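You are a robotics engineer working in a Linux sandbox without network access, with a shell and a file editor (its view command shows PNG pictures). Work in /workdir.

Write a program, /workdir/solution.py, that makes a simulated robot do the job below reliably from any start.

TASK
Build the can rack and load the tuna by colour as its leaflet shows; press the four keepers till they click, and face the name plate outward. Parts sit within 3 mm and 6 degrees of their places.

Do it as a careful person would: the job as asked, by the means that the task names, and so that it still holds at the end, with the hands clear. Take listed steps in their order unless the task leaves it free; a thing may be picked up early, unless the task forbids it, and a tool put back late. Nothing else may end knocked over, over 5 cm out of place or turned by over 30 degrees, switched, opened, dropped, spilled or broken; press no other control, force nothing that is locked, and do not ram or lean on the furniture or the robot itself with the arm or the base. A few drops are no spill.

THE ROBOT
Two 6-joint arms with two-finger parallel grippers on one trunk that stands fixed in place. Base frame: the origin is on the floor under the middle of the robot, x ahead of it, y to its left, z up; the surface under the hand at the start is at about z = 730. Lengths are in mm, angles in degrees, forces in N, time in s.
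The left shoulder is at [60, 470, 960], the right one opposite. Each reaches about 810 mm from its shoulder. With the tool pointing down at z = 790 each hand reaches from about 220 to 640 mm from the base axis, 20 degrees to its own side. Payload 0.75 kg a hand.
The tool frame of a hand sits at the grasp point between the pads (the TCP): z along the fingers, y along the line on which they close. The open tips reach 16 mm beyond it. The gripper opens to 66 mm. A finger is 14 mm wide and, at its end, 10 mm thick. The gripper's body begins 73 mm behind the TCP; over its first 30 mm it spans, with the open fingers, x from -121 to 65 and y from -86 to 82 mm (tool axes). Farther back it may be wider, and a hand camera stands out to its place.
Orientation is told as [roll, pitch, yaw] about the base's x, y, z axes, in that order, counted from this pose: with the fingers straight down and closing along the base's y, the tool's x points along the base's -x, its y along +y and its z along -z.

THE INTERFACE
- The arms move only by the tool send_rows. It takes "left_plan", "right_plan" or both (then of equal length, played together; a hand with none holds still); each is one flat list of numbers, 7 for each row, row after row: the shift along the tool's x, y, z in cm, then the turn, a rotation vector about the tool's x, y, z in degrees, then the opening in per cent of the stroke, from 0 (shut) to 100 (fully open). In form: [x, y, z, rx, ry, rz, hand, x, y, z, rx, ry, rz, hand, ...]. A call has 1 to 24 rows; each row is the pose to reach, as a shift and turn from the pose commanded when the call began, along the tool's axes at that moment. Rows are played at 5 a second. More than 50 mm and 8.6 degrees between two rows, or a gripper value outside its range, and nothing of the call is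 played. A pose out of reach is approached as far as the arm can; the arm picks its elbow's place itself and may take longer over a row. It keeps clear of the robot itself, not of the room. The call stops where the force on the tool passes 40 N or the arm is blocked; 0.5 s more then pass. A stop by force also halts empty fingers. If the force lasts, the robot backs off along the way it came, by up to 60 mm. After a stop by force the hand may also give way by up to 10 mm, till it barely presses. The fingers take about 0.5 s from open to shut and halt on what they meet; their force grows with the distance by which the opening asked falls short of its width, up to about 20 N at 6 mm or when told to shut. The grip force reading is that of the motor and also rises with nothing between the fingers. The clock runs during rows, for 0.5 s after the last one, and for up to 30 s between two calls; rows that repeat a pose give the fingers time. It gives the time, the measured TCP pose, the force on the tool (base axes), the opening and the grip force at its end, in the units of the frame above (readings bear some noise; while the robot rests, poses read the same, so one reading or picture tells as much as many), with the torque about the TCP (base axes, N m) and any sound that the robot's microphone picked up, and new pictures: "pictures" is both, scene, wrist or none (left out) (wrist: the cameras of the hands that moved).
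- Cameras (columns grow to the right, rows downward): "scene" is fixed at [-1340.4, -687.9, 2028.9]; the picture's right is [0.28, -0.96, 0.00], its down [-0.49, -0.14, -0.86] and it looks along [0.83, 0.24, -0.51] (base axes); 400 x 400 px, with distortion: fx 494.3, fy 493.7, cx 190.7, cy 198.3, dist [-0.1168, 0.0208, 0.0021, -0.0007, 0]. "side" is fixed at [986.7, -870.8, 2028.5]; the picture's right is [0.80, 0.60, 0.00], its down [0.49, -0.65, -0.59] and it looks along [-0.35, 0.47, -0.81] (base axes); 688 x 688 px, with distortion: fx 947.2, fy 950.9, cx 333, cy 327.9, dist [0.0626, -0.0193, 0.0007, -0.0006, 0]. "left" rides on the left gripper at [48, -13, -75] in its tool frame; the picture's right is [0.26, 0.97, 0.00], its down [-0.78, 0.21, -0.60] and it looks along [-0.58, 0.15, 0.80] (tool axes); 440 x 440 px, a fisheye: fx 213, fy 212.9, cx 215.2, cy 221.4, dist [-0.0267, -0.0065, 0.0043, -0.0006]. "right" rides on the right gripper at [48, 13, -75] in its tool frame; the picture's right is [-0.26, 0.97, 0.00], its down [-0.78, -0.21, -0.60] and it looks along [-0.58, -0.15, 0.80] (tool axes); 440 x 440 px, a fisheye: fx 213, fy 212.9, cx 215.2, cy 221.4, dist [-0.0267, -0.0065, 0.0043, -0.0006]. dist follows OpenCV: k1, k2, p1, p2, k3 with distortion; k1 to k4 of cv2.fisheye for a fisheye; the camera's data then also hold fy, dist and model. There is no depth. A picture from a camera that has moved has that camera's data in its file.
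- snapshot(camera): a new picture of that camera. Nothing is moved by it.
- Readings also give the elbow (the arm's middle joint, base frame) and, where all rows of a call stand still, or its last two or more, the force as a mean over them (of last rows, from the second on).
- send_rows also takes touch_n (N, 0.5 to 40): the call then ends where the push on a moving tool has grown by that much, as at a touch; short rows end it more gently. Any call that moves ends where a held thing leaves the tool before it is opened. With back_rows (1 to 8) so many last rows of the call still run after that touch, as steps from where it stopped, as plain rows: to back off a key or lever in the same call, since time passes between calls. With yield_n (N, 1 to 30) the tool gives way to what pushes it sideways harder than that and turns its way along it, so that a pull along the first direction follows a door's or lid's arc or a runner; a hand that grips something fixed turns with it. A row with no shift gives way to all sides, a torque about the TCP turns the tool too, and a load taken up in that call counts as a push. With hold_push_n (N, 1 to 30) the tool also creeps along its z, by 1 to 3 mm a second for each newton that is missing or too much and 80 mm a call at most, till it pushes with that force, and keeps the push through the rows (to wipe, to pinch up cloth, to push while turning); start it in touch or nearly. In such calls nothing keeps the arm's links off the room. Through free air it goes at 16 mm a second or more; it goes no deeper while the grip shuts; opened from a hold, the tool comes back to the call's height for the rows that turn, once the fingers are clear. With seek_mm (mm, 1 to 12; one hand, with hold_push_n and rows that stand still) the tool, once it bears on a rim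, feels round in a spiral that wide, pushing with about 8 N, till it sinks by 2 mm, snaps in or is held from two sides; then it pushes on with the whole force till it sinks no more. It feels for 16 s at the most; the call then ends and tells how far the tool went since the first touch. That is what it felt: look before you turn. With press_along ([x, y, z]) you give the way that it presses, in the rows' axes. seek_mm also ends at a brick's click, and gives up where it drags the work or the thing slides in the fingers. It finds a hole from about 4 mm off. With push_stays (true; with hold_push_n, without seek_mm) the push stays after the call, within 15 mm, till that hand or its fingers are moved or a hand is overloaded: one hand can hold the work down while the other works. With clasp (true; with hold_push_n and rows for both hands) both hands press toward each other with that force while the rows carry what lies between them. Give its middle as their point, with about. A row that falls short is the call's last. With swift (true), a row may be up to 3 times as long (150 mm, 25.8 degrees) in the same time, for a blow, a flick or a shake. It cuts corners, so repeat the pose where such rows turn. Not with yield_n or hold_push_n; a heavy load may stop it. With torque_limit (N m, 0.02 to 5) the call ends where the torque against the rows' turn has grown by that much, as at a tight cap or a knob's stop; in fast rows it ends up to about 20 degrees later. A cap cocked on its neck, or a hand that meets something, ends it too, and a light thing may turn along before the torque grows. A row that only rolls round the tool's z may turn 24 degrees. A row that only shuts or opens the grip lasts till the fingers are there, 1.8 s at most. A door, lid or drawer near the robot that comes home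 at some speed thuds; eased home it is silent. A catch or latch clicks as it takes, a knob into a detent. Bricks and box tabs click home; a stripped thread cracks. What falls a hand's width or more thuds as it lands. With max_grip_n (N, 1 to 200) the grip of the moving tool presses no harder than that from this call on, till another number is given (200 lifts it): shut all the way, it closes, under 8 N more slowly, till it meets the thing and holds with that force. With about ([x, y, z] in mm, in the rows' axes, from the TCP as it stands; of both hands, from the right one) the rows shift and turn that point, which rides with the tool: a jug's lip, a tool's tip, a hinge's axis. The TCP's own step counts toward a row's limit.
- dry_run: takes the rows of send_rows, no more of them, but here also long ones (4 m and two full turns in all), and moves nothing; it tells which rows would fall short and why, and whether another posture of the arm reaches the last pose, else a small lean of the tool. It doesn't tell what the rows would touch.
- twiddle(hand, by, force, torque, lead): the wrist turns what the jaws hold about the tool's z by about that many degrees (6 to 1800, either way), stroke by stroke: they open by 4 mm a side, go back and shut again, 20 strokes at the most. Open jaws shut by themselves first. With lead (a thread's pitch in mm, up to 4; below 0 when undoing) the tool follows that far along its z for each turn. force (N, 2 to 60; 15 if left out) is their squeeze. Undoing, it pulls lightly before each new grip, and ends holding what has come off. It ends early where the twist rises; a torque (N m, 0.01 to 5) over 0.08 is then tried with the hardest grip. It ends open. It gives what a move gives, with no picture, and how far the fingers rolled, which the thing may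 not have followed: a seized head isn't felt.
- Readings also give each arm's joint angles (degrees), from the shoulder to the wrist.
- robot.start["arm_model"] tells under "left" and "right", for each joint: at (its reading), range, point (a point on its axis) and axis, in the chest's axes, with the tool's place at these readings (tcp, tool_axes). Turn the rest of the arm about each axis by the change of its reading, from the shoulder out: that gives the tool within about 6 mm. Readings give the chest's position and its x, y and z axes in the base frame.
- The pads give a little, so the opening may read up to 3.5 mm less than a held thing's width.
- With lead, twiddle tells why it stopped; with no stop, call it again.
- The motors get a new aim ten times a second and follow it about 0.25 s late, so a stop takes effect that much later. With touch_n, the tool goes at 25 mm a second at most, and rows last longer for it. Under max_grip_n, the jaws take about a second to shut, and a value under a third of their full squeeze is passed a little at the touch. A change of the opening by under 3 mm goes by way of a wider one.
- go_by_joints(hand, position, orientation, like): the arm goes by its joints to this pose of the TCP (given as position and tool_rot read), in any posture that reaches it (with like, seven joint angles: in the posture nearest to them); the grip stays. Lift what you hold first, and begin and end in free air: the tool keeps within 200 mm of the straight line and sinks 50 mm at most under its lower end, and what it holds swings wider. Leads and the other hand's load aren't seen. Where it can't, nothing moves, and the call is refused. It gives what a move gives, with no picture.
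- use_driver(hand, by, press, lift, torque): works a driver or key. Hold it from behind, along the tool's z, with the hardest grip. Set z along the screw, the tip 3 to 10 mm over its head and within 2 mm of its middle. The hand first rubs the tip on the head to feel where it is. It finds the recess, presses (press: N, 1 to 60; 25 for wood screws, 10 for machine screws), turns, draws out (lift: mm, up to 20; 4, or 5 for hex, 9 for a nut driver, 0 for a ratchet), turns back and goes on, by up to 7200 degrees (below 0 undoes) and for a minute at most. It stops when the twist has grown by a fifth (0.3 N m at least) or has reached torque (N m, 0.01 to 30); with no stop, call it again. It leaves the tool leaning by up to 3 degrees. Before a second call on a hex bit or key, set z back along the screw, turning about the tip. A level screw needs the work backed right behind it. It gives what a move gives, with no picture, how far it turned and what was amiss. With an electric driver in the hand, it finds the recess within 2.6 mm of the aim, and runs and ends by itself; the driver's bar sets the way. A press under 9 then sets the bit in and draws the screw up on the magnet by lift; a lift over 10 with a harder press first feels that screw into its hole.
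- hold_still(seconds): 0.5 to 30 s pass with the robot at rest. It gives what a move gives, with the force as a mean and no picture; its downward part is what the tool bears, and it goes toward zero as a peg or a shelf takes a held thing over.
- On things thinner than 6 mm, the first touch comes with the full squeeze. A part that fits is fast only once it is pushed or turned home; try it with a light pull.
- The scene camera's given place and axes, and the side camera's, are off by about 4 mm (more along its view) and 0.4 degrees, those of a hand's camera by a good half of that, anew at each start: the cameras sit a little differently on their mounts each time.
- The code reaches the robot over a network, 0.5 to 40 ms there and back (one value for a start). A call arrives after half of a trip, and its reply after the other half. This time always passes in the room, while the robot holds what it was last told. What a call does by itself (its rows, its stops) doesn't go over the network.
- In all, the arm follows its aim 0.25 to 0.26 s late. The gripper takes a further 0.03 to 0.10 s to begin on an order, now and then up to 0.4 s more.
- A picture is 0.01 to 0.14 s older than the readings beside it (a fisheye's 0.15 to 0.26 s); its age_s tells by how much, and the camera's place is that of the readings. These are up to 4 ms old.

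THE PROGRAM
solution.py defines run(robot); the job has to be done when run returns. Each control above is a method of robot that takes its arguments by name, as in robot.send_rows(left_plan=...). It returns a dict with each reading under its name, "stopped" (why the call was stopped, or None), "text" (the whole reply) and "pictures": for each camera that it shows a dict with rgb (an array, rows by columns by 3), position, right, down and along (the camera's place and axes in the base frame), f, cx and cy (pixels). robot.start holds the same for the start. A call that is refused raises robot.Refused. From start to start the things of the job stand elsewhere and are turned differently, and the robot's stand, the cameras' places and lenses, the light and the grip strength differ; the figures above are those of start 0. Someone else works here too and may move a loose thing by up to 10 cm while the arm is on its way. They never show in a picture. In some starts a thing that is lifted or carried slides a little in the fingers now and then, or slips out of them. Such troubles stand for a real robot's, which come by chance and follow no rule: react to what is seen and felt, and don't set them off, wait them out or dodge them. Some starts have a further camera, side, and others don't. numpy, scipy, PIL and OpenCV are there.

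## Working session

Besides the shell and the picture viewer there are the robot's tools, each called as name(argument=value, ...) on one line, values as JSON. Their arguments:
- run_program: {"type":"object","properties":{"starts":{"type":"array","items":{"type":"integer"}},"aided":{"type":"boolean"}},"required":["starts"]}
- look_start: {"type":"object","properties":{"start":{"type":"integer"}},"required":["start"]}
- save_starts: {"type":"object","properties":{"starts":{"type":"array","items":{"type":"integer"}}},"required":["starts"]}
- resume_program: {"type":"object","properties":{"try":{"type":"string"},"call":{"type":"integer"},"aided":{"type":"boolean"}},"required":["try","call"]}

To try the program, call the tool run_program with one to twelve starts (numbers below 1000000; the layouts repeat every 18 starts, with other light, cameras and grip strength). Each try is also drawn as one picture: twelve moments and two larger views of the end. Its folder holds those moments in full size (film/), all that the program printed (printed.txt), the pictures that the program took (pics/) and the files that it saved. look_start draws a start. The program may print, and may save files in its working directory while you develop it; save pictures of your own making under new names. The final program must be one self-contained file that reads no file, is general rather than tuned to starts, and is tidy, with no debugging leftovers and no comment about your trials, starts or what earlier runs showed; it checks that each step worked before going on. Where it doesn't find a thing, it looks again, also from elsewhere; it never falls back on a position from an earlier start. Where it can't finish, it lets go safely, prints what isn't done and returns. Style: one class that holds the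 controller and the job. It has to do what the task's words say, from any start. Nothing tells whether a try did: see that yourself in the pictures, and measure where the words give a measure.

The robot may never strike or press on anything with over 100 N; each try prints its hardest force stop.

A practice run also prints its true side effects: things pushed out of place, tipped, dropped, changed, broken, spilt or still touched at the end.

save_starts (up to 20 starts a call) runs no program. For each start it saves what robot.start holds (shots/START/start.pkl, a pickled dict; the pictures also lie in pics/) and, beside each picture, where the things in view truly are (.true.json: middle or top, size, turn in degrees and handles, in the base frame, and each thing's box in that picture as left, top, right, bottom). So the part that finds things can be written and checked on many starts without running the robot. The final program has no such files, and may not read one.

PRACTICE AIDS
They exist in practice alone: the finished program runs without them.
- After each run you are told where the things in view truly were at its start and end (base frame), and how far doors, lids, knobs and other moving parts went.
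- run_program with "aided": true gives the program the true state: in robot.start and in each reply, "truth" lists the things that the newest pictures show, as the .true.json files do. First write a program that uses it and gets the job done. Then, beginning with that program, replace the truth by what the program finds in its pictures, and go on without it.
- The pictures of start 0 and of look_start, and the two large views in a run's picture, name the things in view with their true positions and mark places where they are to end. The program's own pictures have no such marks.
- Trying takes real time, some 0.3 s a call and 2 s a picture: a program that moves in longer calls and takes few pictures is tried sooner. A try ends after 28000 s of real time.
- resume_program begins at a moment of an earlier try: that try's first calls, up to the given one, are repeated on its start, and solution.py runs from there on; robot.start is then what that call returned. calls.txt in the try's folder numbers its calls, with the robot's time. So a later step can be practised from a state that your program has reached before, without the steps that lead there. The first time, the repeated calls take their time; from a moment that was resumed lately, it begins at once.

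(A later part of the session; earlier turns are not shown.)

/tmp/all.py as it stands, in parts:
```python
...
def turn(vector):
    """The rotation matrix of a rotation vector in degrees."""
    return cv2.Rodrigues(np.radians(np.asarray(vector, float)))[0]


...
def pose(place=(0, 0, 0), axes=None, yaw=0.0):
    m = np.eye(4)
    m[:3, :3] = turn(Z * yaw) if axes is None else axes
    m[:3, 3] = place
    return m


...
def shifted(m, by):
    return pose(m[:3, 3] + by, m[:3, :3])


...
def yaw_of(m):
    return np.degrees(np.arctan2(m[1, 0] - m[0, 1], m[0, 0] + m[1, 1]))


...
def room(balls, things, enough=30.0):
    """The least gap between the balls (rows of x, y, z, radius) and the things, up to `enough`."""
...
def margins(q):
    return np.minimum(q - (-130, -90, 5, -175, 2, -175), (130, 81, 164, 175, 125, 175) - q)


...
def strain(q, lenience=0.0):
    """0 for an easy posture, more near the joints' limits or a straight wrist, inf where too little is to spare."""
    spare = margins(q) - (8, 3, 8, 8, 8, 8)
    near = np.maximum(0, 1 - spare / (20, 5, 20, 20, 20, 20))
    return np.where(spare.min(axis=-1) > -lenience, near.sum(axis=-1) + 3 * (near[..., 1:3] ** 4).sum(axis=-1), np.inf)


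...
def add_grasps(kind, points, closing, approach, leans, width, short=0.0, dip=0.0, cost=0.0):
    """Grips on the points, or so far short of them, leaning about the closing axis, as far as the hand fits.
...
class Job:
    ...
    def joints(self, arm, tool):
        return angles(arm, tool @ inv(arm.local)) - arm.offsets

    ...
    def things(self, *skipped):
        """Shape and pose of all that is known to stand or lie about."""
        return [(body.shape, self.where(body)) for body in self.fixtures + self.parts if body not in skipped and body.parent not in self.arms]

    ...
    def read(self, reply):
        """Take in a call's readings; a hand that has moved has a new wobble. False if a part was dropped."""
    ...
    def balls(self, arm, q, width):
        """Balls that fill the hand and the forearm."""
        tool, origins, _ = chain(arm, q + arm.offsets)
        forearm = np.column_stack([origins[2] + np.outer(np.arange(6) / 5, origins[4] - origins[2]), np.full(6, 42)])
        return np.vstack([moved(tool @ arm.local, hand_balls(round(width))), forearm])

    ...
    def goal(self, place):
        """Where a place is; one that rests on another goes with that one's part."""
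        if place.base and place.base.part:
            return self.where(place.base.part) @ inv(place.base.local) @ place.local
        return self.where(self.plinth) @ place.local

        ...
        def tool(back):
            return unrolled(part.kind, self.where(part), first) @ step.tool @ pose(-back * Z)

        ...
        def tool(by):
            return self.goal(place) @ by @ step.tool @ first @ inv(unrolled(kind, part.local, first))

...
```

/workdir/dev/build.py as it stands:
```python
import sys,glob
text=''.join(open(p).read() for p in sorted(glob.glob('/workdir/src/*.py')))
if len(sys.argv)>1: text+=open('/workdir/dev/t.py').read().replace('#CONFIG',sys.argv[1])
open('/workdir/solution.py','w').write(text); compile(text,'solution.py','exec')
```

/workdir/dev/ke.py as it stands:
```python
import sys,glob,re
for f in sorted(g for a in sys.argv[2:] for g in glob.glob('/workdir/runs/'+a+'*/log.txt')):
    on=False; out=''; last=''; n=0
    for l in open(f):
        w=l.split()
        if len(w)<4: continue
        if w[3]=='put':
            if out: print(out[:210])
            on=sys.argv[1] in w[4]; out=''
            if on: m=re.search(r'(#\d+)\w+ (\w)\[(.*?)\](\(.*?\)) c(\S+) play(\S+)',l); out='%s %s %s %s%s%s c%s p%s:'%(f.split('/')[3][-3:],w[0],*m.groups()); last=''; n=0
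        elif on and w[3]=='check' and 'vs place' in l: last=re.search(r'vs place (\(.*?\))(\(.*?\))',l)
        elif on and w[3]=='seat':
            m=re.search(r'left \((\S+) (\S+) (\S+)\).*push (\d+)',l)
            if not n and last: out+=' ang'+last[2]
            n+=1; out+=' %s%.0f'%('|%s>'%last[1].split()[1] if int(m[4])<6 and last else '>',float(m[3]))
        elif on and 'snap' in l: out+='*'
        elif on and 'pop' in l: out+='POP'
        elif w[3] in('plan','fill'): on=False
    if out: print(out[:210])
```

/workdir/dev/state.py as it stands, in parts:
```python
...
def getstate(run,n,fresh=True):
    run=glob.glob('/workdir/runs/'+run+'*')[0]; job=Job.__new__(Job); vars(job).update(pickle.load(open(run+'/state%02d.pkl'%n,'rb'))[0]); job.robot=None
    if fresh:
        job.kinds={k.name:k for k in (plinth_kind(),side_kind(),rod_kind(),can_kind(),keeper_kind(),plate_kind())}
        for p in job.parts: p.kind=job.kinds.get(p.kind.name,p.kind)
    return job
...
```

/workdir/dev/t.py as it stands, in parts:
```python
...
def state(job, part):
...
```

```bash
cd /workdir && cp -r src old/src016 && python dev/build.py "CAP=750" && tail -3 solution.py | cut -c1-100
```

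```text
        pickle.dump((robot.start, tap.rec), open('rec.pkl', 'wb')); pickle.dump((OBS, VIEWS), open('
        if job.plinth: pickle.dump([(tag(p), p.colour, p.place and p.place.number, job.where(p)) for
    print('done', sum(p.part is not None for p in job.places), len(tap.rec), 'cpu %.0f wall %.0f' % 
```

run_program(starts=[144,146,147,148,150,152,154,156,157,158,159,161], aided=true)

```text
start 144: the program ran to its end; ended at 1349 s after 579 calls; force stops 0; side effects: none; picture: runs/016_start144/film.png
truly, at the start (base frame, mm): bamboo plinth middle [586.0, -105.0, 752.0], turned -90.0 degrees; stepped side middle [614.0, 177.0, 789.0], turned 180.0 degrees; stepped side middle [666.0, 177.0, 789.0], turned 180.0 degrees; collared rod middle [408.0, 177.0, 759.0], turned -90.0 degrees; collared rod middle [448.0, 177.0, 759.0], turned -90.0 degrees; collared rod middle [488.0, 177.0, 759.0], turned -90.0 degrees; collared rod middle [528.0, 177.0, 759.0], turned -90.0 degrees; small tuna can middle [424.0, -418.0, 778.0], turned 180.0 degrees; small tuna can middle [534.0, -356.0, 778.0], turned 180.0 degrees; small tuna can middle [424.0, -294.0, 778.0], turned 180.0 degrees; small tuna can middle [424.0, -480.0, 778.0], turned 180.0 degrees; small tuna can middle [534.0, -418.0, 778.0], turned 180.0 degrees; small tuna can middle [424.0, -356.0, 778.0], turned 180.0 degrees; small tuna can middle [534.0, -294.0, 778.0], turned 180.0 degrees; small tuna can middle [534.0, -480.0, 778.0], turned 180.0 degrees; name plate middle [425.0, -105.0, 764.0], turned -90.0 degrees
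truly, at the end (base frame, mm): bamboo plinth middle [586.0, -105.0, 752.0], turned -90.0 degrees; stepped side middle [590.0, -218.0, 793.0], turned -90.0 degrees; stepped side middle [590.0, 8.0, 794.0], turned -90.0 degrees; collared rod middle [654.0, -107.0, 830.0], turned 90.0 degrees; collared rod middle [605.0, -106.0, 830.0], turned 90.0 degrees; collared rod middle [576.0, -106.0, 785.0], turned -90.0 degrees; collared rod middle [527.0, -106.0, 785.0], turned -90.0 degrees; small tuna can middle [551.0, -30.0, 813.0], turned 0.0 degrees; small tuna can middle [551.0, -82.0, 813.0], turned 0.0 degrees; small tuna can middle [551.0, -180.0, 813.0], turned 178.0 degrees; small tuna can middle [551.0, -130.0, 813.0], turned 1.0 degrees; small tuna can middle [629.0, -80.0, 858.0], turned 0.0 degrees; small tuna can middle [629.0, -30.0, 858.0], turned 0.0 degrees; small tuna can middle [629.0, -182.0, 858.0], turned 0.0 degrees; small tuna can middle [629.0, -129.0, 858.0], turned 0.0 degrees; name plate middle [502.0, -104.0, 768.0], turned -90.0 degrees
The rack is built and loaded.
done 19 579 cpu 534 wall 3759

start 146: the simulator could not run this start; take another

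start 147: the simulator could not run this start; take another

start 148: the program ran to its end; ended at 1343 s after 561 calls; force stops 0; side effects: none; picture: runs/016_start148/film.png
truly, at the start (base frame, mm): bamboo plinth middle [586.0, -55.0, 752.0], turned -90.0 degrees; stepped side middle [614.0, 227.0, 789.0], turned 180.0 degrees; stepped side middle [666.0, 227.0, 789.0], turned 180.0 degrees; collared rod middle [408.0, 227.0, 759.0], turned -90.0 degrees; collared rod middle [448.0, 227.0, 759.0], turned -90.0 degrees; collared rod middle [488.0, 227.0, 759.0], turned -90.0 degrees; collared rod middle [528.0, 227.0, 759.0], turned -90.0 degrees; small tuna can middle [424.0, -368.0, 778.0], turned 180.0 degrees; small tuna can middle [534.0, -306.0, 778.0], turned 180.0 degrees; small tuna can middle [424.0, -244.0, 778.0], turned 180.0 degrees; small tuna can middle [424.0, -430.0, 778.0], turned 180.0 degrees; small tuna can middle [534.0, -368.0, 778.0], turned 180.0 degrees; small tuna can middle [424.0, -306.0, 778.0], turned 180.0 degrees; small tuna can middle [534.0, -244.0, 778.0], turned 180.0 degrees; small tuna can middle [534.0, -430.0, 778.0], turned 180.0 degrees; name plate middle [425.0, -55.0, 764.0], turned -90.0 degrees
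truly, at the end (base frame, mm): bamboo plinth middle [586.0, -55.0, 752.0], turned -90.0 degrees; stepped side middle [591.0, -167.0, 793.0], turned -90.0 degrees; stepped side middle [590.0, 57.0, 793.0], turned -90.0 degrees; collared rod middle [654.0, -54.0, 830.0], turned -90.0 degrees; collared rod middle [605.0, -55.0, 830.0], turned -90.0 degrees; collared rod middle [527.0, -55.0, 785.0], turned -90.0 degrees; collared rod middle [576.0, -55.0, 785.0], turned -90.0 degrees; small tuna can middle [551.0, 19.0, 813.0], turned 0.0 degrees; small tuna can middle [551.0, -30.0, 813.0], turned 0.0 degrees; small tuna can middle [552.0, -80.0, 813.0], turned 0.0 degrees; small tuna can middle [552.0, -130.0, 813.0], turned 0.0 degrees; small tuna can middle [629.0, 21.0, 858.0], turned -180.0 degrees; small tuna can middle [629.0, -29.0, 858.0], turned 0.0 degrees; small tuna can middle [630.0, -131.0, 858.0], turned 0.0 degrees; small tuna can middle [629.0, -79.0, 858.0], turned 0.0 degrees; name plate middle [502.0, -55.0, 768.0], turned -90.0 degrees
The rack is built and loaded.
done 19 561 cpu 524 wall 3717

start 150: the simulator could not run this start; take another

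start 152: the simulator could not run this start; take another

start 154: the simulator could not run this start; take another

start 156: the program ran to its end; ended at 1292 s after 545 calls; force stops 0; side effects: none; picture: runs/016_start156/film.png
truly, at the start (base frame, mm): bamboo plinth middle [578.0, -58.0, 752.0], turned -90.0 degrees; stepped side middle [607.0, 224.0, 789.0], turned 180.0 degrees; stepped side middle [659.0, 223.0, 789.0], turned 180.0 degrees; collared rod middle [401.0, 224.0, 759.0], turned -90.0 degrees; collared rod middle [441.0, 224.0, 759.0], turned -90.0 degrees; collared rod middle [481.0, 224.0, 759.0], turned -90.0 degrees; collared rod middle [521.0, 224.0, 759.0], turned -90.0 degrees; small tuna can middle [415.0, -371.0, 778.0], turned 180.0 degrees; small tuna can middle [525.0, -309.0, 778.0], turned 180.0 degrees; small tuna can middle [415.0, -247.0, 778.0], turned 180.0 degrees; small tuna can middle [415.0, -433.0, 778.0], turned 180.0 degrees; small tuna can middle [525.0, -371.0, 778.0], turned 180.0 degrees; small tuna can middle [415.0, -309.0, 778.0], turned 180.0 degrees; small tuna can middle [525.0, -247.0, 778.0], turned 180.0 degrees; small tuna can middle [525.0, -433.0, 778.0], turned 180.0 degrees; name plate middle [417.0, -58.0, 764.0], turned -90.0 degrees
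truly, at the end (base frame, mm): bamboo plinth middle [578.0, -58.0, 752.0], turned -90.0 degrees; stepped side middle [582.0, -170.0, 793.0], turned -90.0 degrees; stepped side middle [582.0, 54.0, 793.0], turned -90.0 degrees; collared rod middle [645.0, -59.0, 830.0], turned 90.0 degrees; collared rod middle [596.0, -59.0, 830.0], turned -90.0 degrees; collared rod middle [567.0, -58.0, 785.0], turned -90.0 degrees; collared rod middle [518.0, -59.0, 785.0], turned -90.0 degrees; small tuna can middle [543.0, 18.0, 813.0], turned 0.0 degrees; small tuna can middle [543.0, -32.0, 813.0], turned 0.0 degrees; small tuna can middle [543.0, -82.0, 813.0], turned 0.0 degrees; small tuna can middle [543.0, -133.0, 813.0], turned 0.0 degrees; small tuna can middle [621.0, 17.0, 858.0], turned 180.0 degrees; small tuna can middle [621.0, -33.0, 858.0], turned 0.0 degrees; small tuna can middle [621.0, -132.0, 858.0], turned 0.0 degrees; small tuna can middle [621.0, -83.0, 858.0], turned 0.0 degrees; name plate middle [494.0, -59.0, 768.0], turned -90.0 degrees
The rack is built and loaded.
done 19 545 cpu 522 wall 3695

start 157: the program ran to its end; ended at 1160 s after 452 calls; force stops 0; side effects: none; picture: runs/016_start157/film.png
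truly, at the start (base frame, mm): bamboo plinth middle [536.0, -105.0, 752.0], turned -90.0 degrees; stepped side middle [564.0, 177.0, 789.0], turned 180.0 degrees; stepped side middle [616.0, 177.0, 789.0], turned 180.0 degrees; collared rod middle [358.0, 177.0, 759.0], turned -90.0 degrees; collared rod middle [398.0, 177.0, 759.0], turned -90.0 degrees; collared rod middle [438.0, 177.0, 759.0], turned -90.0 degrees; collared rod middle [478.0, 177.0, 759.0], turned -90.0 degrees; small tuna can middle [374.0, -418.0, 778.0], turned 180.0 degrees; small tuna can middle [484.0, -356.0, 778.0], turned 180.0 degrees; small tuna can middle [374.0, -294.0, 778.0], turned 180.0 degrees; small tuna can middle [374.0, -480.0, 778.0], turned 180.0 degrees; small tuna can middle [484.0, -418.0, 778.0], turned 180.0 degrees; small tuna can middle [374.0, -356.0, 778.0], turned 180.0 degrees; small tuna can middle [484.0, -294.0, 778.0], turned 180.0 degrees; small tuna can middle [484.0, -480.0, 778.0], turned 180.0 degrees; name plate middle [375.0, -105.0, 764.0], turned -90.0 degrees
truly, at the end (base frame, mm): bamboo plinth middle [536.0, -105.0, 752.0], turned -90.0 degrees; stepped side middle [541.0, -217.0, 793.0], turned -90.0 degrees; stepped side middle [540.0, 7.0, 793.0], turned -90.0 degrees; collared rod middle [604.0, -105.0, 830.0], turned -90.0 degrees; collared rod middle [526.0, -105.0, 785.0], turned -90.0 degrees; collared rod middle [477.0, -104.0, 785.0], turned 90.0 degrees; collared rod middle [555.0, -104.0, 830.0], turned -90.0 degrees; small tuna can middle [502.0, -30.0, 813.0], turned 0.0 degrees; small tuna can middle [502.0, -80.0, 813.0], turned 0.0 degrees; small tuna can middle [501.0, -129.0, 813.0], turned 180.0 degrees; small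 tuna can middle [501.0, -181.0, 813.0], turned -180.0 degrees; small tuna can middle [579.0, -31.0, 858.0], turned 0.0 degrees; small tuna can middle [580.0, -80.0, 858.0], turned 0.0 degrees; small tuna can middle [580.0, -178.0, 858.0], turned 0.0 degrees; small tuna can middle [580.0, -128.0, 858.0], turned 0.0 degrees; name plate middle [451.0, -105.0, 768.0], turned -90.0 degrees
The rack is built and loaded.
done 19 452 cpu 541 wall 3581

start 158: the simulator could not run this start; take another

start 159: the simulator could not run this start; take another

start 161: the simulator could not run this start; take another
```

```bash
cd /workdir; for d in runs/016_*; do [ -d $d/pics ] && cp -r $d/pics $d/p; echo $d $(ls $d | wc -l) $(ls $d/pics 2>/dev/null | wc -l) $(stat -c %y $d/log.txt 2>/dev/null | cut -c12-19); tail -1 $d/log.txt 2>/dev/null | cut -c1-160; done; free -m; df -h /workdir | tail -1; dmesg 2>/dev/null | tail -5; cat /sys/fs/cgroup/memory.max /sys/fs/cgroup/memory.events 2>/dev/null
```

```text
runs/016_start144 30 472 21:47:08
578 p232 1344s finish 
runs/016_start146 17 240 21:54:09
305 p116 1024s   check R can11 -> True share 1.00 held (-0.3 -0.2 -0.0 -0.3 0.1 0.3) vs place (1.5 0.4 -0.3)(0.2 -0.0 -0.2) errP (0.9 0.1 0.3) tilt 90
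runs/016_start147 10 196 21:54:33
216 p94   867s  look_over (100, -210) 15 0 [rod] tumbled
runs/016_start148 30 440 21:46:18
559 p216 1332s finish 
runs/016_start150 24 408 21:54:08
502 p200 1338s  pick R[(0 0 23)](0.0 0.0 -1.0) c1.3 play22.0
runs/016_start152 16 272 21:54:05
350 p132 1111s   check R plate6 -> True share 0.90 held (0.3 -0.2 -0.5 0.4 0.3 0.2) vs place (0.8 0.9 2.2)(0.0 -0.2 0.1) errP (0.5 0.4 2.2) tilt 0 MISSrod22
runs/016_start154 21 360 21:54:38
458 p176 1270s   grab can7 R[(0 0 23)](0.0 0.0 -1.0) c0.9 play22.0 -> True width 32.4
runs/016_start156 30 440 21:45:30
543 p216 1282s finish 
runs/016_start157 30 362 21:43:36
451 p177 1155s finish 
runs/016_start158 23 392 21:53:41
502 p192 1322s  pick R[(0 0 23)](0.0 0.0 -1.0) c1.2 play22.0
runs/016_start159 22 432 21:54:16
559 p213 1360s  put can7 #16can L[(-1 -0 23)](0.0 -0.0 -1.0) c0.7 play6.0
runs/016_start161 22 418 21:54:07
524 p206 1295s   check R can8 -> True share 1.00 held (0.3 0.1 -0.4 0.1 -0.2 -0.2) vs place (2.4 -0.1 0.3)(0.2 -0.0 0.1) errP (2.7 0.1 -0.1) tilt 90 MISSside21 
               total        used        free      shared  buff/cache   available
Mem:            3987         371        2387          13        1480        3616
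Swap:              0           0           0
/dev/vda        252G  6.0G   76G   8% /
```

```bash
cd /workdir && for d in runs/016_*; do echo $d $(stat -c %y $d/solution.py $d/state00.pkl $d/state06.pkl $d/state11.pkl 2>/dev/null| cut -c12-16) $(grep -h " fill " $d/log.txt | awk '{printf "%s:%s ",substr($5,2,3),$1}'); done; ls -la runs/016_start146 | head -8; uptime; ps aux --sort=-%cpu | head -5 | cut -c1-150
```

```text
runs/016_start144 20:44 20:52 21:09 21:36 0si:19 1si:56 2ro:76 3ro:109 4ro:145 5ro:181 6ke:201 7ke:304 8ke:327 9ke:362 10p:382 11c:401 12c:422 13c:444 14c:463 15c:491 16c:513 17c:535 18c:555
runs/016_start146 20:44 20:51 21:09 21:51 0si:19 1si:55 2ro:76 3ro:97 4ro:115 5ro:144 6ke:163 7ke:195 8ke:216 9ke:242 10p:273 11c:292
runs/016_start147 20:44 21:00 0si:39 1si:57 2ro:104 3ro:124 4ro:147
runs/016_start148 20:44 20:52 21:09 21:32 0si:19 1si:78 2ro:103 3ro:142 4ro:160 5ro:184 6ke:203 7ke:244 8ke:266 9ke:315 10p:342 11c:361 12c:381 13c:416 14c:437 15c:461 16c:480 17c:504 18c:524
runs/016_start150 20:43 20:54 21:12 21:40 0si:35 1si:67 2ro:87 3ro:111 4ro:132 5ro:165 6ke:190 7ke:225 8ke:249 9ke:283 10p:307 11c:329 12c:353 13c:386 14c:411 15c:430 16c:447 17c:480 18c:502
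runs/016_start152 20:44 20:56 21:15 0si:36 1si:72 2ro:93 3ro:112 4ro:133 5ro:152 6ke:171 7ke:202 8ke:225 9ke:285 10p:335
runs/016_start154 20:44 20:56 21:12 21:43 0si:35 1si:70 2ro:89 3ro:109 4ro:128 5ro:147 6ke:166 7ke:207 8ke:232 9ke:273 10p:319 11c:340 12c:365 13c:399 14c:432 15c:451
runs/016_start156 20:44 20:51 21:06 21:32 0si:19 1si:55 2ro:74 3ro:109 4ro:134 5ro:156 6ke:177 7ke:213 8ke:257 9ke:291 10p:313 11c:340 12c:376 13c:410 14c:437 15c:456 16c:473 17c:499 18c:518
runs/016_start157 20:44 20:51 21:07 21:32 0si:19 1si:54 2ro:84 3ro:103 4ro:121 5ro:138 6ke:161 7ke:197 8ke:230 9ke:250 10p:269 11c:288 12c:306 13c:327 14c:352 15c:371 16c:388 17c:407 18c:428
runs/016_start158 20:43 20:50 21:06 21:39 0si:21 1si:54 2ro:72 3ro:94 4ro:113 5ro:140 6ke:163 7ke:200 8ke:228 9ke:260 10p:314 11c:334 12c:367 13c:403 14c:429 15c:449 16c:468 17c:502
runs/016_start159 20:43 20:55 21:15 21:39 0si:36 1si:90 2ro:108 3ro:128 4ro:147 5ro:170 6ke:190 7ke:228 8ke:261 9ke:302 10p:342 11c:366 12c:399 13c:435 14c:488 15c:510 16c:536
runs/016_start161 20:43 20:51 21:07 21:43 0si:19 1si:55 2ro:76 3ro:97 4ro:123 5ro:147 6ke:173 7ke:217 8ke:240 9ke:267 10p:289 11c:397 12c:414 13c:442 14c:461 15c:488 16c:509
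total 9620
drwxr-xr-x  5 agent agent   4096 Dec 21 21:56 .
drwxr-xr-x 66 agent agent   4096 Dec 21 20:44 ..
drwxr-xr-x  2 agent agent  20480 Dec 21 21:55 .link
-rw-r--r--  1 agent agent  23861 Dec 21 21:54 log.txt
drwxr-xr-x  2 agent agent  12288 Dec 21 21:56 p
drwxr-xr-x  2 agent agent  12288 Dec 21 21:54 pics
-rw-r--r--  1 agent agent      0 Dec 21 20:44 printed.txt
 21:56:53 up  5:38,  0 users,  load average: 0.20, 1.40, 4.65
USER       PID %CPU %MEM    VSZ   RSS TTY      STAT START   TIME COMMAND
agent     4900  5.8  0.0   5784  3076 ?        S    21:56   0:00 bash /dev/fd/3
root      4479  1.7  0.0      0     0 ?        I    20:43   1:16 [kdamond.0]
root         1  0.6  0.3  68552 13580 ?        S<Ll 16:18   2:04 /process_api --firecracker-init --addr 0.0.0.0:2024 --max-ws-buffer-size 32768 --bloc
```

```bash
cd /workdir && cat dev/lg.py; python dev/lg.py 016_start147 | cut -c1-220 | head -70
```

```text
import sys,glob,re
run=glob.glob('/workdir/runs/'+sys.argv[1]+'*')[0]; L=open(run+'/log.txt').read().splitlines()
def short(l):
    l=re.sub(r'^ *(\d+) p(\d+) +\d+s +',r'\1/\2 ',l); l=l.replace('-> True share ','').replace('-> None ','').replace('keeper','ke').replace(' vs place ',' @').replace('play','p').replace('-0.0','0').replace('0.0 ','0 ').replace('discover view','disc')
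    l=re.sub(r'^(\S+ plan) \[.*?\] \S+',r'\1',l); l=re.sub(r'\[\((\S+ \S+ \S+)\)\]\(\S+ \S+ \S+\)',r'(\1)',l)
    if '-h' not in sys.argv: l=re.sub(r' held \(.*?\)','',l)
    return re.sub(' +',' ',l).strip()[:150]
if len(sys.argv)>3 and sys.argv[2][0]!='-':
    for l in L:
        m=re.match(r' *(\d+) p',l)
        if (m and int(sys.argv[2])<=int(m[1])<=int(sys.argv[3])): print(short(l))
else:
    out=[]; cur=None
    for l in L:
        m=re.match(r' *(\d+) p\d+ +\d+s +(\S+) ?(\S*)',l)
        if not m:
            if 'Error' in l: out.append(' '+l[:80])
            continue
        n,w,a=m.groups()
        if w=='fill': out.append(' %s:%s '%(n,a[1:].replace('keeper','ke')[:4]))
        elif w in('pick','hand_over','inspect','look_over','set_down'): out.append({'pick':'P','hand_over':'H','inspect':'I','look_over':'o','set_down':'D'}[w])
        elif w=='put': out.append('T')
        elif w=='seat': out.append('s')
        elif w=='!!': out.append('*' if 'snap' in l else '!')
        elif w=='lose': out.append('LOSE')
        elif w=='judge' and 'REJ' in l: out.append('X')
        elif '-> False' in l: out.append({'check':'c','grab':'g','travel':'t','glide':'l'}.get(w,'?'))
        elif w=='plan' and '-> None' in l: out.append('N')
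        if 'MISS' in l: out.append('m')
    print(run[-7:],''.join(out))
tart147 ooooooooooooooooo 39:0sid PTs 57:1sid ooooooPHccTs 104:2rod PTs 124:3rod PTs 147:4rod PTssssNDsNNINNINNINNINNINNIoooooooooooo
```

```bash
cd /workdir; for r in 144 146 148 150 152 154 156 157 158 159 161; do python dev/lg.py 016_start$r; done; python dev/lg.py 016_start147 147 200
```

```text
tart144 ooooooo 19:0sid PHTs 56:1sid PTs 76:2rod PHTs 109:3rod PHTs 145:4rod PHTms 181:5rod PTs 201:6ke IPHTssssTsmsssTssssTs*s 304:7ke IPTmm*sm 327:8ke IIPHT*s 362:9ke PT*s 382:10pl PTs 401:11ca PTss 422:12ca PTs 444:13ca PTs 463:14ca PTsss 491:15ca PTsmms 513:16ca PTms 535:17ca PTmmsm 555:18ca PTmmsm
tart146 ooooooo 19:0sid PHTs 55:1sid PTs 76:2rod PTs 97:3rod PTs 115:4rod PT!LOSEtIPTs 144:5rod PTs 163:6ke IPTsm*s 195:7ke IPT*s 216:8ke IPT*s 242:9ke IPcgIIPTm*sm 273:10pl PTs 292:11ca PTs
tart148 ooooooo 19:0sid PHHHTs 78:1sid PTssc 103:2rod PHTs 142:3rod PTs 160:4rod PTsms 184:5rod PTs 203:6ke IPHTs*sm 244:7ke IPT*s 266:8ke IPHgHT*s 315:9ke IPT*s 342:10pl PTsm 361:11ca PTs 381:12ca PHTs 416:13ca PTs 437:14ca PTss 461:15ca PTs 480:16ca PTmmsm 504:17ca PTs 524:18ca PTsss
tart150 ooooooooooooooo 35:0sid PHTs 67:1sid PTs 87:2rod PTss 111:3rod PTs 132:4rod PTmmsmssms 165:5rod PTss 190:6ke IPHT*s 225:7ke IPTmm*sm 249:8ke IPHTm*sm 283:9ke IPT*s 307:10pl PTs 329:11ca PTss 353:12ca PHTs 386:13ca PTms 411:14ca PTs 430:15ca PTs 447:16ca PHTsm 480:17ca PTs 502:18ca P
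tart152 ooooooooooooooo 36:0sid PHTs 72:1sid PTs 93:2rod PTms 112:3rod PTs 133:4rod PTs 152:5rod PTsm 171:6ke IPTssm*s 202:7ke IPT*s 225:8ke IPHgHgHTm*sm 285:9ke IPHHT*s 335:10pl PTsm
tart154 oooooooooooooo 35:0sid PHTs 70:1sid PTs 89:2rod PTs 109:3rod PTs 128:4rod PTs 147:5rod PTms 166:6ke IPHTs*s 207:7ke IIPTm*s 232:8ke IPHTmsm*s 273:9ke PT*s!sss*s 319:10pl PTs 340:11ca PTss 365:12ca PHTs 399:13ca PTsss 432:14ca PTs 451:15ca P
tart156 ooooooo 19:0sid PHTs 55:1sid PTs 74:2rod PHTs 109:3rod PTss 134:4rod PTs 156:5rod PTs 177:6ke IPHT*s 213:7ke IPTssss*s 257:8ke IPHTs*s 291:9ke IPT*s 313:10pl PTsss 340:11ca PTssssTs 376:12ca PHTs 410:13ca PTss 437:14ca PTs 456:15ca PTs 473:16ca PTmsmsm 499:17ca PTs 518:18ca PTs
tart157 ooooooo 19:0sid PHTs 54:1sid PTsss 84:2rod PTs 103:3rod PTs 121:4rod PTs 138:5rod PTs 161:6ke IPHT*s 197:7ke IIPcgIPTmm*s 230:8ke IPT*s 250:9ke PT*s 269:10pl PTms 288:11ca PTs 306:12ca PTs 327:13ca PTss 352:14ca PTs 371:15ca PTs 388:16ca PTms 407:17ca PTmmms 428:18ca PTs
tart158 ooooooo 21:0sid PHTs 54:1sid PTs 72:2rod PTs 94:3rod PTs 113:4rod PTssms 140:5rod PTmmsms 163:6ke IPHTmm*sm 200:7ke IPT*s 228:8ke IPHTm*s 260:9ke IPHHT*s 314:10pl PTs 334:11ca PHTsm 367:12ca PHTs 403:13ca PTs 429:14ca PTs 449:15ca PTms 468:16ca PHTms 502:17ca P
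tart159 ooooooooooooooo 36:0sid PH!LOSEtIPHTs 90:1sid PTs 108:2rod PTs 128:3rod PTs 147:4rod PTss 170:5rod PTs 190:6ke IPHT*s 228:7ke IPTmmmm*s 261:8ke IPHT*s 302:9ke IPTsm*mmms 342:10pl PTss 366:11ca PHTs 399:12ca PHTs 435:13ca PTssssTs 488:14ca PTs 510:15ca PTss 536:16ca PHT
tart161 ooooooo 19:0sid PHTs 55:1sid PTs 76:2rod PTs 97:3rod PTss 123:4rod PTss 147:5rod PTs 173:6ke IPHTs*s 217:7ke IPT*s 240:8ke IPT*s 267:9ke IPT*s 289:10pl PTssssTssssTssssHHTs 397:11ca PTs 414:12ca PTsss 442:13ca PTs 461:14ca PTsss 488:15ca PTss 509:16ca PTmsm
147/62 check L rod19 0.78 @(-0.7 0.1 0.5)(-0.5 0 0.2) errP (-1.3 1.6 0.5) tilt 22
147/62 judge L rod19 OK
147/62 fill #4rod
147/62 plan -> [L(0 27 3) c6.5 p22.0, L(0 27 3) c27.3 p6.0] [47s cpu]
147/62 pick L(0 27 3) c6.5 p22.0
150/63 check L rod24 0.73 errP (0.5 0.8 0.6) tilt 0
152/64 check L rod24 0.74 errP (0.5 0.8 0.8) tilt 0
154/65 check L rod24 0.67 errP (0.6 0.8 0.8) tilt 0
155/65 grab rod24 L(0 27 3) c6.5 p22.0 -> True width 8.7
157/66 check L rod24 0.74 errP (0.5 1.2 1.5) tilt 1
157/66 plan -> [L(-0 28 2) c0 p, L(-0 28 2) c22.1 p6.0]
157/66 put rod24 #4rod L(-0 28 2) c22.1 p6.0
159/67 check L rod24 0.74 @(2.1 0.6 31.8)(0 0 -0.1) errP (-0.2 0.3 0.8) tilt 19
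161/68 check L rod24 0.72 @(-1.6 -0.3 15.4)(0.2 0 0.1) errP (-0.5 -0.6 0.4) tilt 19
161/68 seat L [2] -> False left (1.6 0.5 15.3)F(-11 7 2) push 0
162/69 check L rod24 0.73 @(-1.8 -0.1 15.6)(0.3 0 0.1) errP (-1.3 -0.8 0.6) tilt 19
164/70 check L rod24 0.73 @(-1.5 -0.3 16.1)(0 0 0.0) errP (-0.6 -0.6 1.1) tilt 19
164/70 seat L [2] -> False left (1.4 0.5 16.1)F(-11 8 2) push 0
165/71 check L rod24 0.75 @(-1.4 -0.3 16.1)(0.1 0 0.1) errP (-0.7 -0.6 1.2) tilt 19
167/72 check L rod24 0.74 @(0.3 -1.0 15.0)(0 0 0.0) errP (-0.5 0 1.0) tilt 20
167/72 seat L [2] -> False left (-0.3 0.6 15.0)F(9 -6 -4) push 0
168/73 check L rod24 0.73 @(0.4 -0.9 15.0)(0 0 0.0) errP (-0.5 -0.1 1.0) tilt 20
170/74 check L rod24 0.74 @(0.5 -0.9 13.5)(0 0 0.1) errP (-0.6 -0.1 0.5) tilt 20
172/75 check L rod24 0.74 @(0.6 -0.8 13.5)(0 0 0.1) errP (-0.8 -0.3 0.5) tilt 20
174/76 check L rod24 0.72 @(0.7 -0.9 13.2)(-0.1 0 0) errP (-0.9 -0.2 1.2) tilt 20
174/76 seat L [2] -> False left (-0.4 2.6 13.3)F(-4 2 0) push 0
175/77 check L rod24 0.74 @(0.7 -0.9 13.3)(-0.1 0 0.0) errP (-0.9 -0.2 1.3) tilt 20
176/77 plan
176/77 set_down rod24
179/77 seat L [2] -> True left (2.7 0 7.8)F(-11 4 22) push 1
182/77 plan [35s cpu]
182/77 plan [56s cpu]
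182/77 inspect rod22
184/78 forget rod22
184/78 disc rod -> [rod27] (316 302 760)0.65
184/78 plan [38s cpu]
184/78 plan [57s cpu]
184/78 inspect rod24
186/79 forget rod24
186/79 disc rod -> [rod28] (395 301 760)0.70
186/79 plan [27s cpu]
186/79 plan [45s cpu]
186/79 inspect rod27
188/80 forget rod27
188/80 disc rod -> [rod29] (315 302 760)0.67
188/80 plan [23s cpu]
188/80 plan [52s cpu]
188/80 inspect rod28
190/81 forget rod28
190/81 disc rod -> [rod30] (395 301 760)0.69
190/81 plan [26s cpu]
190/81 plan [49s cpu]
190/81 inspect rod29
192/82 forget rod29
192/82 disc rod -> [rod31] (315 302 759)0.68
192/82 plan [19s cpu]
192/82 plan [18s cpu]
192/82 inspect rod30
194/83 forget rod30
194/83 disc rod -> [rod32] (395 301 760)0.62
194/83 look_over (-110, 0) 35 0 [rod] lying
196/84 look_over (-60, -280) 10 0 [rod] lying
198/85 look_over (-120, -430) 15 0 [rod] lying
200/86 look_over (100, -420) 15 0 [rod] lying
```

```bash
cd /workdir && cat > dev/u3.py <<'E'
exec(open('/workdir/dev/state.py').read())
job=getstate('016_start147',4); place=job.places[4]; K=job.kinds['rod']; goal=job.goal(place); print(goal[:3,3].round(),yaw_of(goal))
part=[p for p in job.parts if p.kind.name=='rod' and not p.place][0]; things=job.things(part)
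for drop in (0,5):
  for arm in job.arms:
    res=[]
    for y in (-88,-82,-75,-68,-62,-38,-31,-25,-18,-12,12,18,25,31,38,62,68,75,82,88):
      for short in (0,4):
        K.grasps=[]; 
        for lean in range(-50,51,5): add_grasps(K,[y*Y],X,-Z,[lean],10,short); 
        for g in K.grasps:
          tools=shifted(goal,drop*Z)@np.array([pose(axes=turn(Y*r)) for r in range(-40,41,2)])@g.tool
          qs=job.joints(arm,np.stack([tools,pose(32*Z)@tools],1)); m=(margins(qs)-(8,3,8,8,8,8)).min(axis=(1,2))
          for k in np.argsort(-m):
            if m[k]<-3: break
            sp=room(job.balls(arm,qs[k,0],16),things,12)
            if sp>1.0: res.append((m[k],y,short,round(np.degrees(np.arcsin(g.tool[1,2]))),np.sign(g.tool[0,1]),-40+2*k,sp,qs[k,0].round().tolist())); break
    res.sort(key=lambda r:-r[0]); print('drop',drop,arm.name)
    seen=set()
    for r in res:
        if (r[1],r[2]) not in seen and len(seen)<7: seen.add((r[1],r[2])); print('  m %.1f y %d short %d lean %d flip %d roll %d sp %.1f %s'%r)
E
OMP_NUM_THREADS=1 timeout 550 python dev/u3.py
```

```text
[520.   2. 784.] -175.2601912543068
drop 0 left
  m 0.8 y -31 short 4 lean 35 flip 1 roll -18 sp 1.2 [-33.0, 77.0, 29.0, -37.0, 72.0, -117.0]
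  m -0.6 y -25 short 4 lean 35 flip 1 roll -18 sp 1.2 [-33.0, 79.0, 26.0, -36.0, 73.0, -119.0]
  m -1.3 y -38 short 4 lean 30 flip -1 roll -16 sp 1.8 [-34.0, 79.0, 22.0, -30.0, 77.0, 57.0]
  m -2.5 y -18 short 4 lean 35 flip 1 roll -18 sp 1.2 [-34.0, 80.0, 22.0, -36.0, 74.0, -121.0]
drop 0 right
drop 5 left
  m 2.3 y -31 short 4 lean 40 flip 1 roll -20 sp 1.4 [-32.0, 76.0, 34.0, -43.0, 70.0, -113.0]
  m 1.2 y -25 short 4 lean 40 flip 1 roll -20 sp 1.4 [-32.0, 77.0, 32.0, -43.0, 70.0, -115.0]
  m -0.8 y -38 short 4 lean 30 flip -1 roll -16 sp 2.1 [-34.0, 79.0, 22.0, -30.0, 77.0, 57.0]
  m -1.2 y -75 short 4 lean 35 flip -1 roll -28 sp 1.6 [-28.0, 79.0, 26.0, -40.0, 83.0, 60.0]
  m -1.2 y -31 short 0 lean 35 flip 1 roll -20 sp 1.7 [-33.0, 79.0, 25.0, -37.0, 75.0, -120.0]
  m -1.6 y -82 short 4 lean 30 flip -1 roll -26 sp 1.5 [-29.0, 80.0, 22.0, -35.0, 86.0, 58.0]
  m -2.1 y -62 short 4 lean 40 flip -1 roll -30 sp 1.0 [-28.0, 80.0, 26.0, -45.0, 81.0, 61.0]
drop 5 right
```

```bash
cd /workdir && python dev/lg.py 016_start144 222 304 | grep -v "^[0-9/]* check.*@(.* 1[5-9]\.\|^[0-9/]* check.*@(.* 3[0-9]\." | cut -c1-130; python dev/ke.py keeper 016 | cut -c1-170 | grep -v "|.*>[0-9]*\*\? *\*\?$" | head -5; python dev/ke.py keeper 016 | awk '{n=gsub(/\|/,"|"); if(n>1) print}' | cut -c1-200
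```

```text
224/82 check L ke25 0.75
224/82 plan -> [L(10 -0 5) c0 p, L(10 -0 5) c8.5 p22.0]
224/82 put ke25 #6ke L(10 -0 5) c8.5 p22.0
229/84 seat L [2] -> True left (1.2 -4.0 12.9)F(-1 1 11) push 3
230/85 check L ke25 0.67 @(1.2 -3.5 13.4)(-1.4 -2.4 -2.1)
233/86 seat L [2] -> True left (2.7 -2.0 12.5)F(1 -4 11) push 3
234/87 check L ke25 0.75 @(3.0 -1.9 13.4)(-1.3 -2.4 -1.8)
237/88 seat L [2] -> True left (3.2 -1.1 12.0)F(-3 2 12) push 3
238/89 check L ke25 0.71 @(3.6 -1.7 13.2)(-1.3 -2.4 -1.6)
240/90 check L ke25 0.74 @(2.1 2.3 13.8)(-0.2 -0.6 -1.2)
243/91 seat L [2] -> True left (0.9 -4.7 12.8)F(-2 0 12) push 3
244/92 check L ke25 0.74 @(1.4 -3.2 13.4)(-1.3 -2.2 -2.2)
245/92 plan -> [L(10 -0 5) c0 p, L(10 -0 5) c12.8 p22.0]
245/92 put ke25 #6ke L(10 -0 5) c12.8 p22.0
250/94 seat L [2] -> True left (1.1 -2.4 10.4)F(-8 8 12) push 3
251/95 check L ke25 0.61 @(1.3 -2.5 10.8)(-1.3 -1.9 -1.4) MISSside22 MISSrod23 MISSrod24
253/96 check L ke25 0.71 @(0.6 0.7 14.8)(-0.8 -0.8 -1.4)
254/96 seat L [2] -> True left (1.1 -3.7 13.2)F(0 -0 11) push 3
255/97 check L ke25 0.71 @(1.0 -3.0 13.5)(-1.3 -2.3 -2.0)
257/98 check L ke25 0.74 @(0.1 -1.6 14.1)(-0.8 -0.8 -1.8)
258/98 seat L [2] -> True left (2.7 -1.8 12.7)F(3 -5 10) push 3
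259/99 check L ke25 0.76 @(2.7 -2.6 13.4)(-1.4 -2.4 -1.8)
261/100 check L ke25 0.79 @(0.3 3.1 14.3)(0 -0.6 -1.3)
264/101 seat L [2] -> True left (2.0 -1.3 10.1)F(-1 0 9) push 3
265/102 check L ke25 0.64 @(3.0 -0.2 11.1)(-1.9 -2.0 -1.5)
266/102 plan -> [L(10 -0 5) c0 p, L(10 -0 5) c16.4 p22.0]
266/102 put ke25 #6ke L(10 -0 5) c16.4 p22.0
271/104 seat L [2] -> True left (1.2 -4.5 12.9)F(1 -2 10) push 3
272/105 check L ke25 0.70 @(1.3 -3.8 13.4)(-1.4 -2.6 -2.0)
275/106 seat L [2] -> True left (3.1 -2.4 12.7)F(0 -2 11) push 3
276/107 check L ke25 0.68 @(3.2 -2.1 13.4)(-1.3 -2.5 -1.7)
283/110 seat L [2] -> True left (3.1 -1.8 12.9)F(-3 3 11) push 3
284/111 check L ke25 0.70 @(3.3 -2.2 13.5)(-1.3 -2.3 -1.7)
286/112 check L ke25 0.69 @(1.7 1.3 14.0)(-0.1 -0.6 -1.5)
291/114 seat L [2] -> True left (1.6 -3.3 12.7)F(-2 2 11) push 3
292/115 check L ke25 0.74 @(2.4 -2.0 13.4)(-1.7 -2.4 -2.0)
293/115 plan -> [L(10 -0 5) c0 p, L(10 -0 5) c19.3 p22.0]
293/115 put ke25 #6ke L(10 -0 5) c19.3 p22.0
298/117 seat L [2] -> True left (0.5 -1.4 3.7)F(-1 -0 7) push 3
299/117 !! send_rows None ['heard: snap']
299/117 seat L [1] -> True left (-0.5 -1.5 1.2)F(-5 6 22) push 16
300/118 check L ke25 share 0.71 @(-0.5 -0.4 1.9)(0.4 -0.4 -0.3)
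304/119 check L ke25 0.72 @(-0.9 2.0 0.8)(-0.1 0.1 -1.6)
304/119 judge L ke25 OK
304/119 fill #7ke
304/119 plan -> [R(0 0 3) c2.2 p22.0, R(0 0 3) c1.0 p22.0] [17s cpu]
304/119 inspect ke7
148 305 #8 L(-1 -0 3)(-0.5 0.0 -0.9) c-0.8 p22.0:* ang(0.1 -0.2 -0.2) |0.2>-1
148 326 #9 R(-1 0 5)(-0.0 0.0 -1.0) c-0.8 p22.0:* ang(0.0 -0.0 -0.0) |-0.7>-0
150 295 #9 R(1 -0 2)(-0.0 0.0 -1.0) c-1.2 p22.0:* ang(-0.0 -0.1 -0.3) |-0.3>-1
152 215 #7 R(0 -0 2)(-0.3 -0.0 -1.0) c-1.0 p22.0:* ang(0.1 0.2 -0.2) |-0.5>-1
152 275 #8 L(1 0 3)(-0.7 0.0 -0.7) c-0.7 p22.0:* ang(-0.9 1.0 -0.1) |-1.2>-0
144 224 #6 L(10 -0 5)(-0.8 0.0 -0.5) c8.5 p22.0: ang(-1.0 -1.0 -1.4) |0.1>13 |-0.7>12 |-1.7>12 |-0.1>13
144 245 #6 L(10 -0 5)(-0.8 0.0 -0.5) c12.8 p22.0: ang(-1.4 -0.9 -1.4) |-0.7>10 |0.7>13 |-1.6>13 |0.1>10
144 266 #6 L(10 -0 5)(-0.8 0.0 -0.5) c16.4 p22.0: ang(-1.2 -0.8 -1.6) |-0.2>13 |-1.6>13 |-2.7>13 |-1.5>13
146 173 #6 R(7 -0 6)(-0.8 0.0 -0.6) c1.2 p22.0: ang(-0.3 -0.2 -0.2) |-2.0>9* |0.0>0
148 229 #6 L(-1 0 2)(-0.9 0.0 -0.5) c0.2 p22.0: ang(0.1 -0.3 -0.0) |-0.9>10* |-0.8>1
152 181 #6 R(6 -0 7)(-0.8 -0.0 -0.6) c0.2 p22.0: ang(-0.0 -0.2 -0.2) |0.7>11 |-0.7>9* |-1.4>0
154 191 #6 L(-0 -0 1)(-0.5 -0.0 -0.9) c-0.4 p22.0: ang(0.2 -0.1 -0.0) |-1.1>8* |1.2>-1
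154 259 #8 L(-0 -0 1)(-0.2 0.0 -1.0) c-1.0 p22.0: ang(0.2 0.4 0.2) |0.4>9* |1.1>0
156 224 #7 R(-2 -0 2)(-0.3 -0.0 -1.0) c0.9 p22.0: ang(-0.0 0.0 -0.3) |-1.1>12 |-0.8>9 |-0.8>8 |-0.7>7* >0
159 320 #9 R(1 0 8)(-0.0 0.0 -1.0) c-1.2 p22.0: ang(-0.2 -0.3 0.3) |1.2>10* |-0.4>1
```

```bash
cd /workdir && cat > dev/u7.py <<'E'
exec(open('/workdir/dev/state.py').read())
job=getstate(sys.argv[1],6); place=job.places[int(sys.argv[2])]; K=job.kinds['keeper']; goal=job.goal(place); print(goal[:3,3].round(),yaw_of(goal), job.arms[0].lengths)
part=[p for p in job.parts if p.kind.name=='keeper' and not p.place][0]; things=job.things(part)
for arm in job.arms:
    res=[]
    for x,z,w in [(x,z,18.4) for x in (4,8,10,12) for z in (4,5.5,7)]+[(x,z,12) for x in (21,25,29) for z in (5.5,7,8)]:
      for short in (0,3,4.5):
        K.grasps=[]; add_grasps(K,[(x,0,z)],Y,-Z,range(40,82,4),w,short)
        for g in K.grasps:
          tools=goal@K.symmetries@g.tool
          qs=job.joints(arm,np.stack([tools,pose(32*Z)@tools],1)); m=(margins(qs)-(8,3,8,8,8,8)).min(axis=(1,2)); k=m.argmax()
          if m[k]<-3: continue
          sp=room(job.balls(arm,qs[k,0],w+6),things,12)
          if sp>0.5: res.append((float(strain(qs[k],3).max()),m[k],x,z,short,round(np.degrees(np.arccos(-g.tool[2,2]))),np.sign(g.tool[1,1]),sp,qs[k,0].round().tolist()))
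    res.sort(key=lambda r:r[0]); print(arm.name); seen=set()
    for r in res:
        if (r[2],r[4]) not in seen and len(seen)<14: seen.add((r[2],r[4])); print('  c %.1f m %.1f x %d z %.1f short %.1f lean %d flip %d sp %.1f %s'%r)
E
OMP_NUM_THREADS=1 timeout 550 python dev/u7.py 016_start144 6; python dev/lg.py 016_start144 201 224 -h | cut -c1-200
```

```text
[624.   9. 836.] 0.1973298397373155 [305.85 299.96 199.76]
left
  c 0.5 m 3.0 x 29 z 8.0 short 4.5 lean 68 flip -1 sp 0.5 [-54.0, 75.0, 37.0, 80.0, 47.0, -100.0]
  c 2.3 m 0.8 x 21 z 8.0 short 4.5 lean 72 flip -1 sp 0.6 [-54.0, 77.0, 35.0, 85.0, 47.0, -104.0]
  c 2.9 m 0.5 x 25 z 8.0 short 4.5 lean 76 flip -1 sp 0.5 [-55.0, 78.0, 37.0, 92.0, 49.0, -110.0]
  c 5.0 m -0.3 x 12 z 7.0 short 4.5 lean 64 flip -1 sp 1.7 [-52.0, 78.0, 28.0, 70.0, 46.0, -88.0]
  c 6.4 m -0.7 x 12 z 7.0 short 3.0 lean 64 flip -1 sp 1.0 [-52.0, 79.0, 27.0, 70.0, 46.0, -88.0]
  c 6.8 m -0.8 x 10 z 7.0 short 4.5 lean 64 flip -1 sp 1.6 [-52.0, 79.0, 27.0, 69.0, 46.0, -87.0]
  c 8.6 m -1.2 x 10 z 7.0 short 3.0 lean 64 flip -1 sp 0.9 [-52.0, 79.0, 26.0, 69.0, 47.0, -87.0]
  c 9.1 m -1.3 x 8 z 7.0 short 4.5 lean 68 flip -1 sp 1.3 [-52.0, 79.0, 28.0, 76.0, 46.0, -94.0]
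  c 11.3 m -1.7 x 8 z 7.0 short 3.0 lean 68 flip -1 sp 1.3 [-52.0, 80.0, 28.0, 76.0, 46.0, -93.0]
  c 13.7 m -2.0 x 10 z 7.0 short 0.0 lean 64 flip -1 sp 1.0 [-52.0, 80.0, 24.0, 69.0, 47.0, -86.0]
  c 14.5 m -2.1 x 12 z 7.0 short 0.0 lean 60 flip -1 sp 0.7 [-51.0, 80.0, 22.0, 61.0, 48.0, -79.0]
  c 15.2 m -2.3 x 4 z 7.0 short 4.5 lean 68 flip -1 sp 1.7 [-52.0, 80.0, 26.0, 76.0, 46.0, -92.0]
  c 18.2 m -2.6 x 8 z 7.0 short 0.0 lean 64 flip -1 sp 0.9 [-52.0, 81.0, 23.0, 68.0, 47.0, -85.0]
  c 18.8 m -2.7 x 4 z 7.0 short 3.0 lean 68 flip -1 sp 1.1 [-52.0, 81.0, 25.0, 75.0, 46.0, -92.0]
right
  c 11.3 m -1.7 x 29 z 8.0 short 4.5 lean 68 flip -1 sp 0.5 [54.0, 80.0, 27.0, -75.0, 50.0, 92.0]
201/73 check L rod20 0.75 @(1.4 0 -0.5)(-0.1 0 0.0) errP (0.5 -0.2 -0.4) tilt 24
201/73 judge L rod20 OK
201/73 fill #6ke
201/73 plan -> [R(26 0 8) c2.6 p22.0, L(11 0 7) c6.6 p16, L(11 0 7) c14.3 p22.0] [22s cpu]
201/73 inspect ke15
203/74 forget ke15
203/74 disc ke -> [ke25] (604 -339 751)0.81
203/74 plan -> [R(26 0 8) c2.3 p22.0, L(11 0 7) c6.6 p16, L(11 0 7) c14.4 p22.0] [24s cpu]
203/74 pick R(26 0 8) c2.3 p22.0
205/75 check R ke25 0.78
207/76 check R ke25 0.81
209/77 check R ke25 0.82
210/77 grab ke25 R(26 0 8) c2.3 p22.0 -> True width 11.5
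212/78 check R ke25 0.91 held (0.2 0.1 -0.6 0.7 0 0.2)
212/78 plan -> [R(25 0 7) c0 p, L(11 0 7) c6.6 p16, L(11 0 7) c14.4 p22.0]
212/78 hand_over ke25 L(11 0 7) c6.6 p16
215/79 check R ke25 0.94 held (0.3 0.1 -0.3 0.9 0.2 0.2)
217/80 check L ke25 0.58 held (0.2 0.1 -0.3 0.9 -0.3 0.2)
219/81 check L ke25 0.63 held (0.3 0.1 -0.4 0.9 -0.5 0.2)
220/81 grab ke25 L(11 0 7) c6.6 p16 -> True width 17.5
224/82 check L ke25 0.75 held (-1.1 -0.3 -1.4 -0.2 -3.7 -2.1)
224/82 plan -> [L(10 -0 5) c0 p, L(10 -0 5) c8.5 p22.0]
224/82 put ke25 #6ke L(10 -0 5) c8.5 p22.0
```

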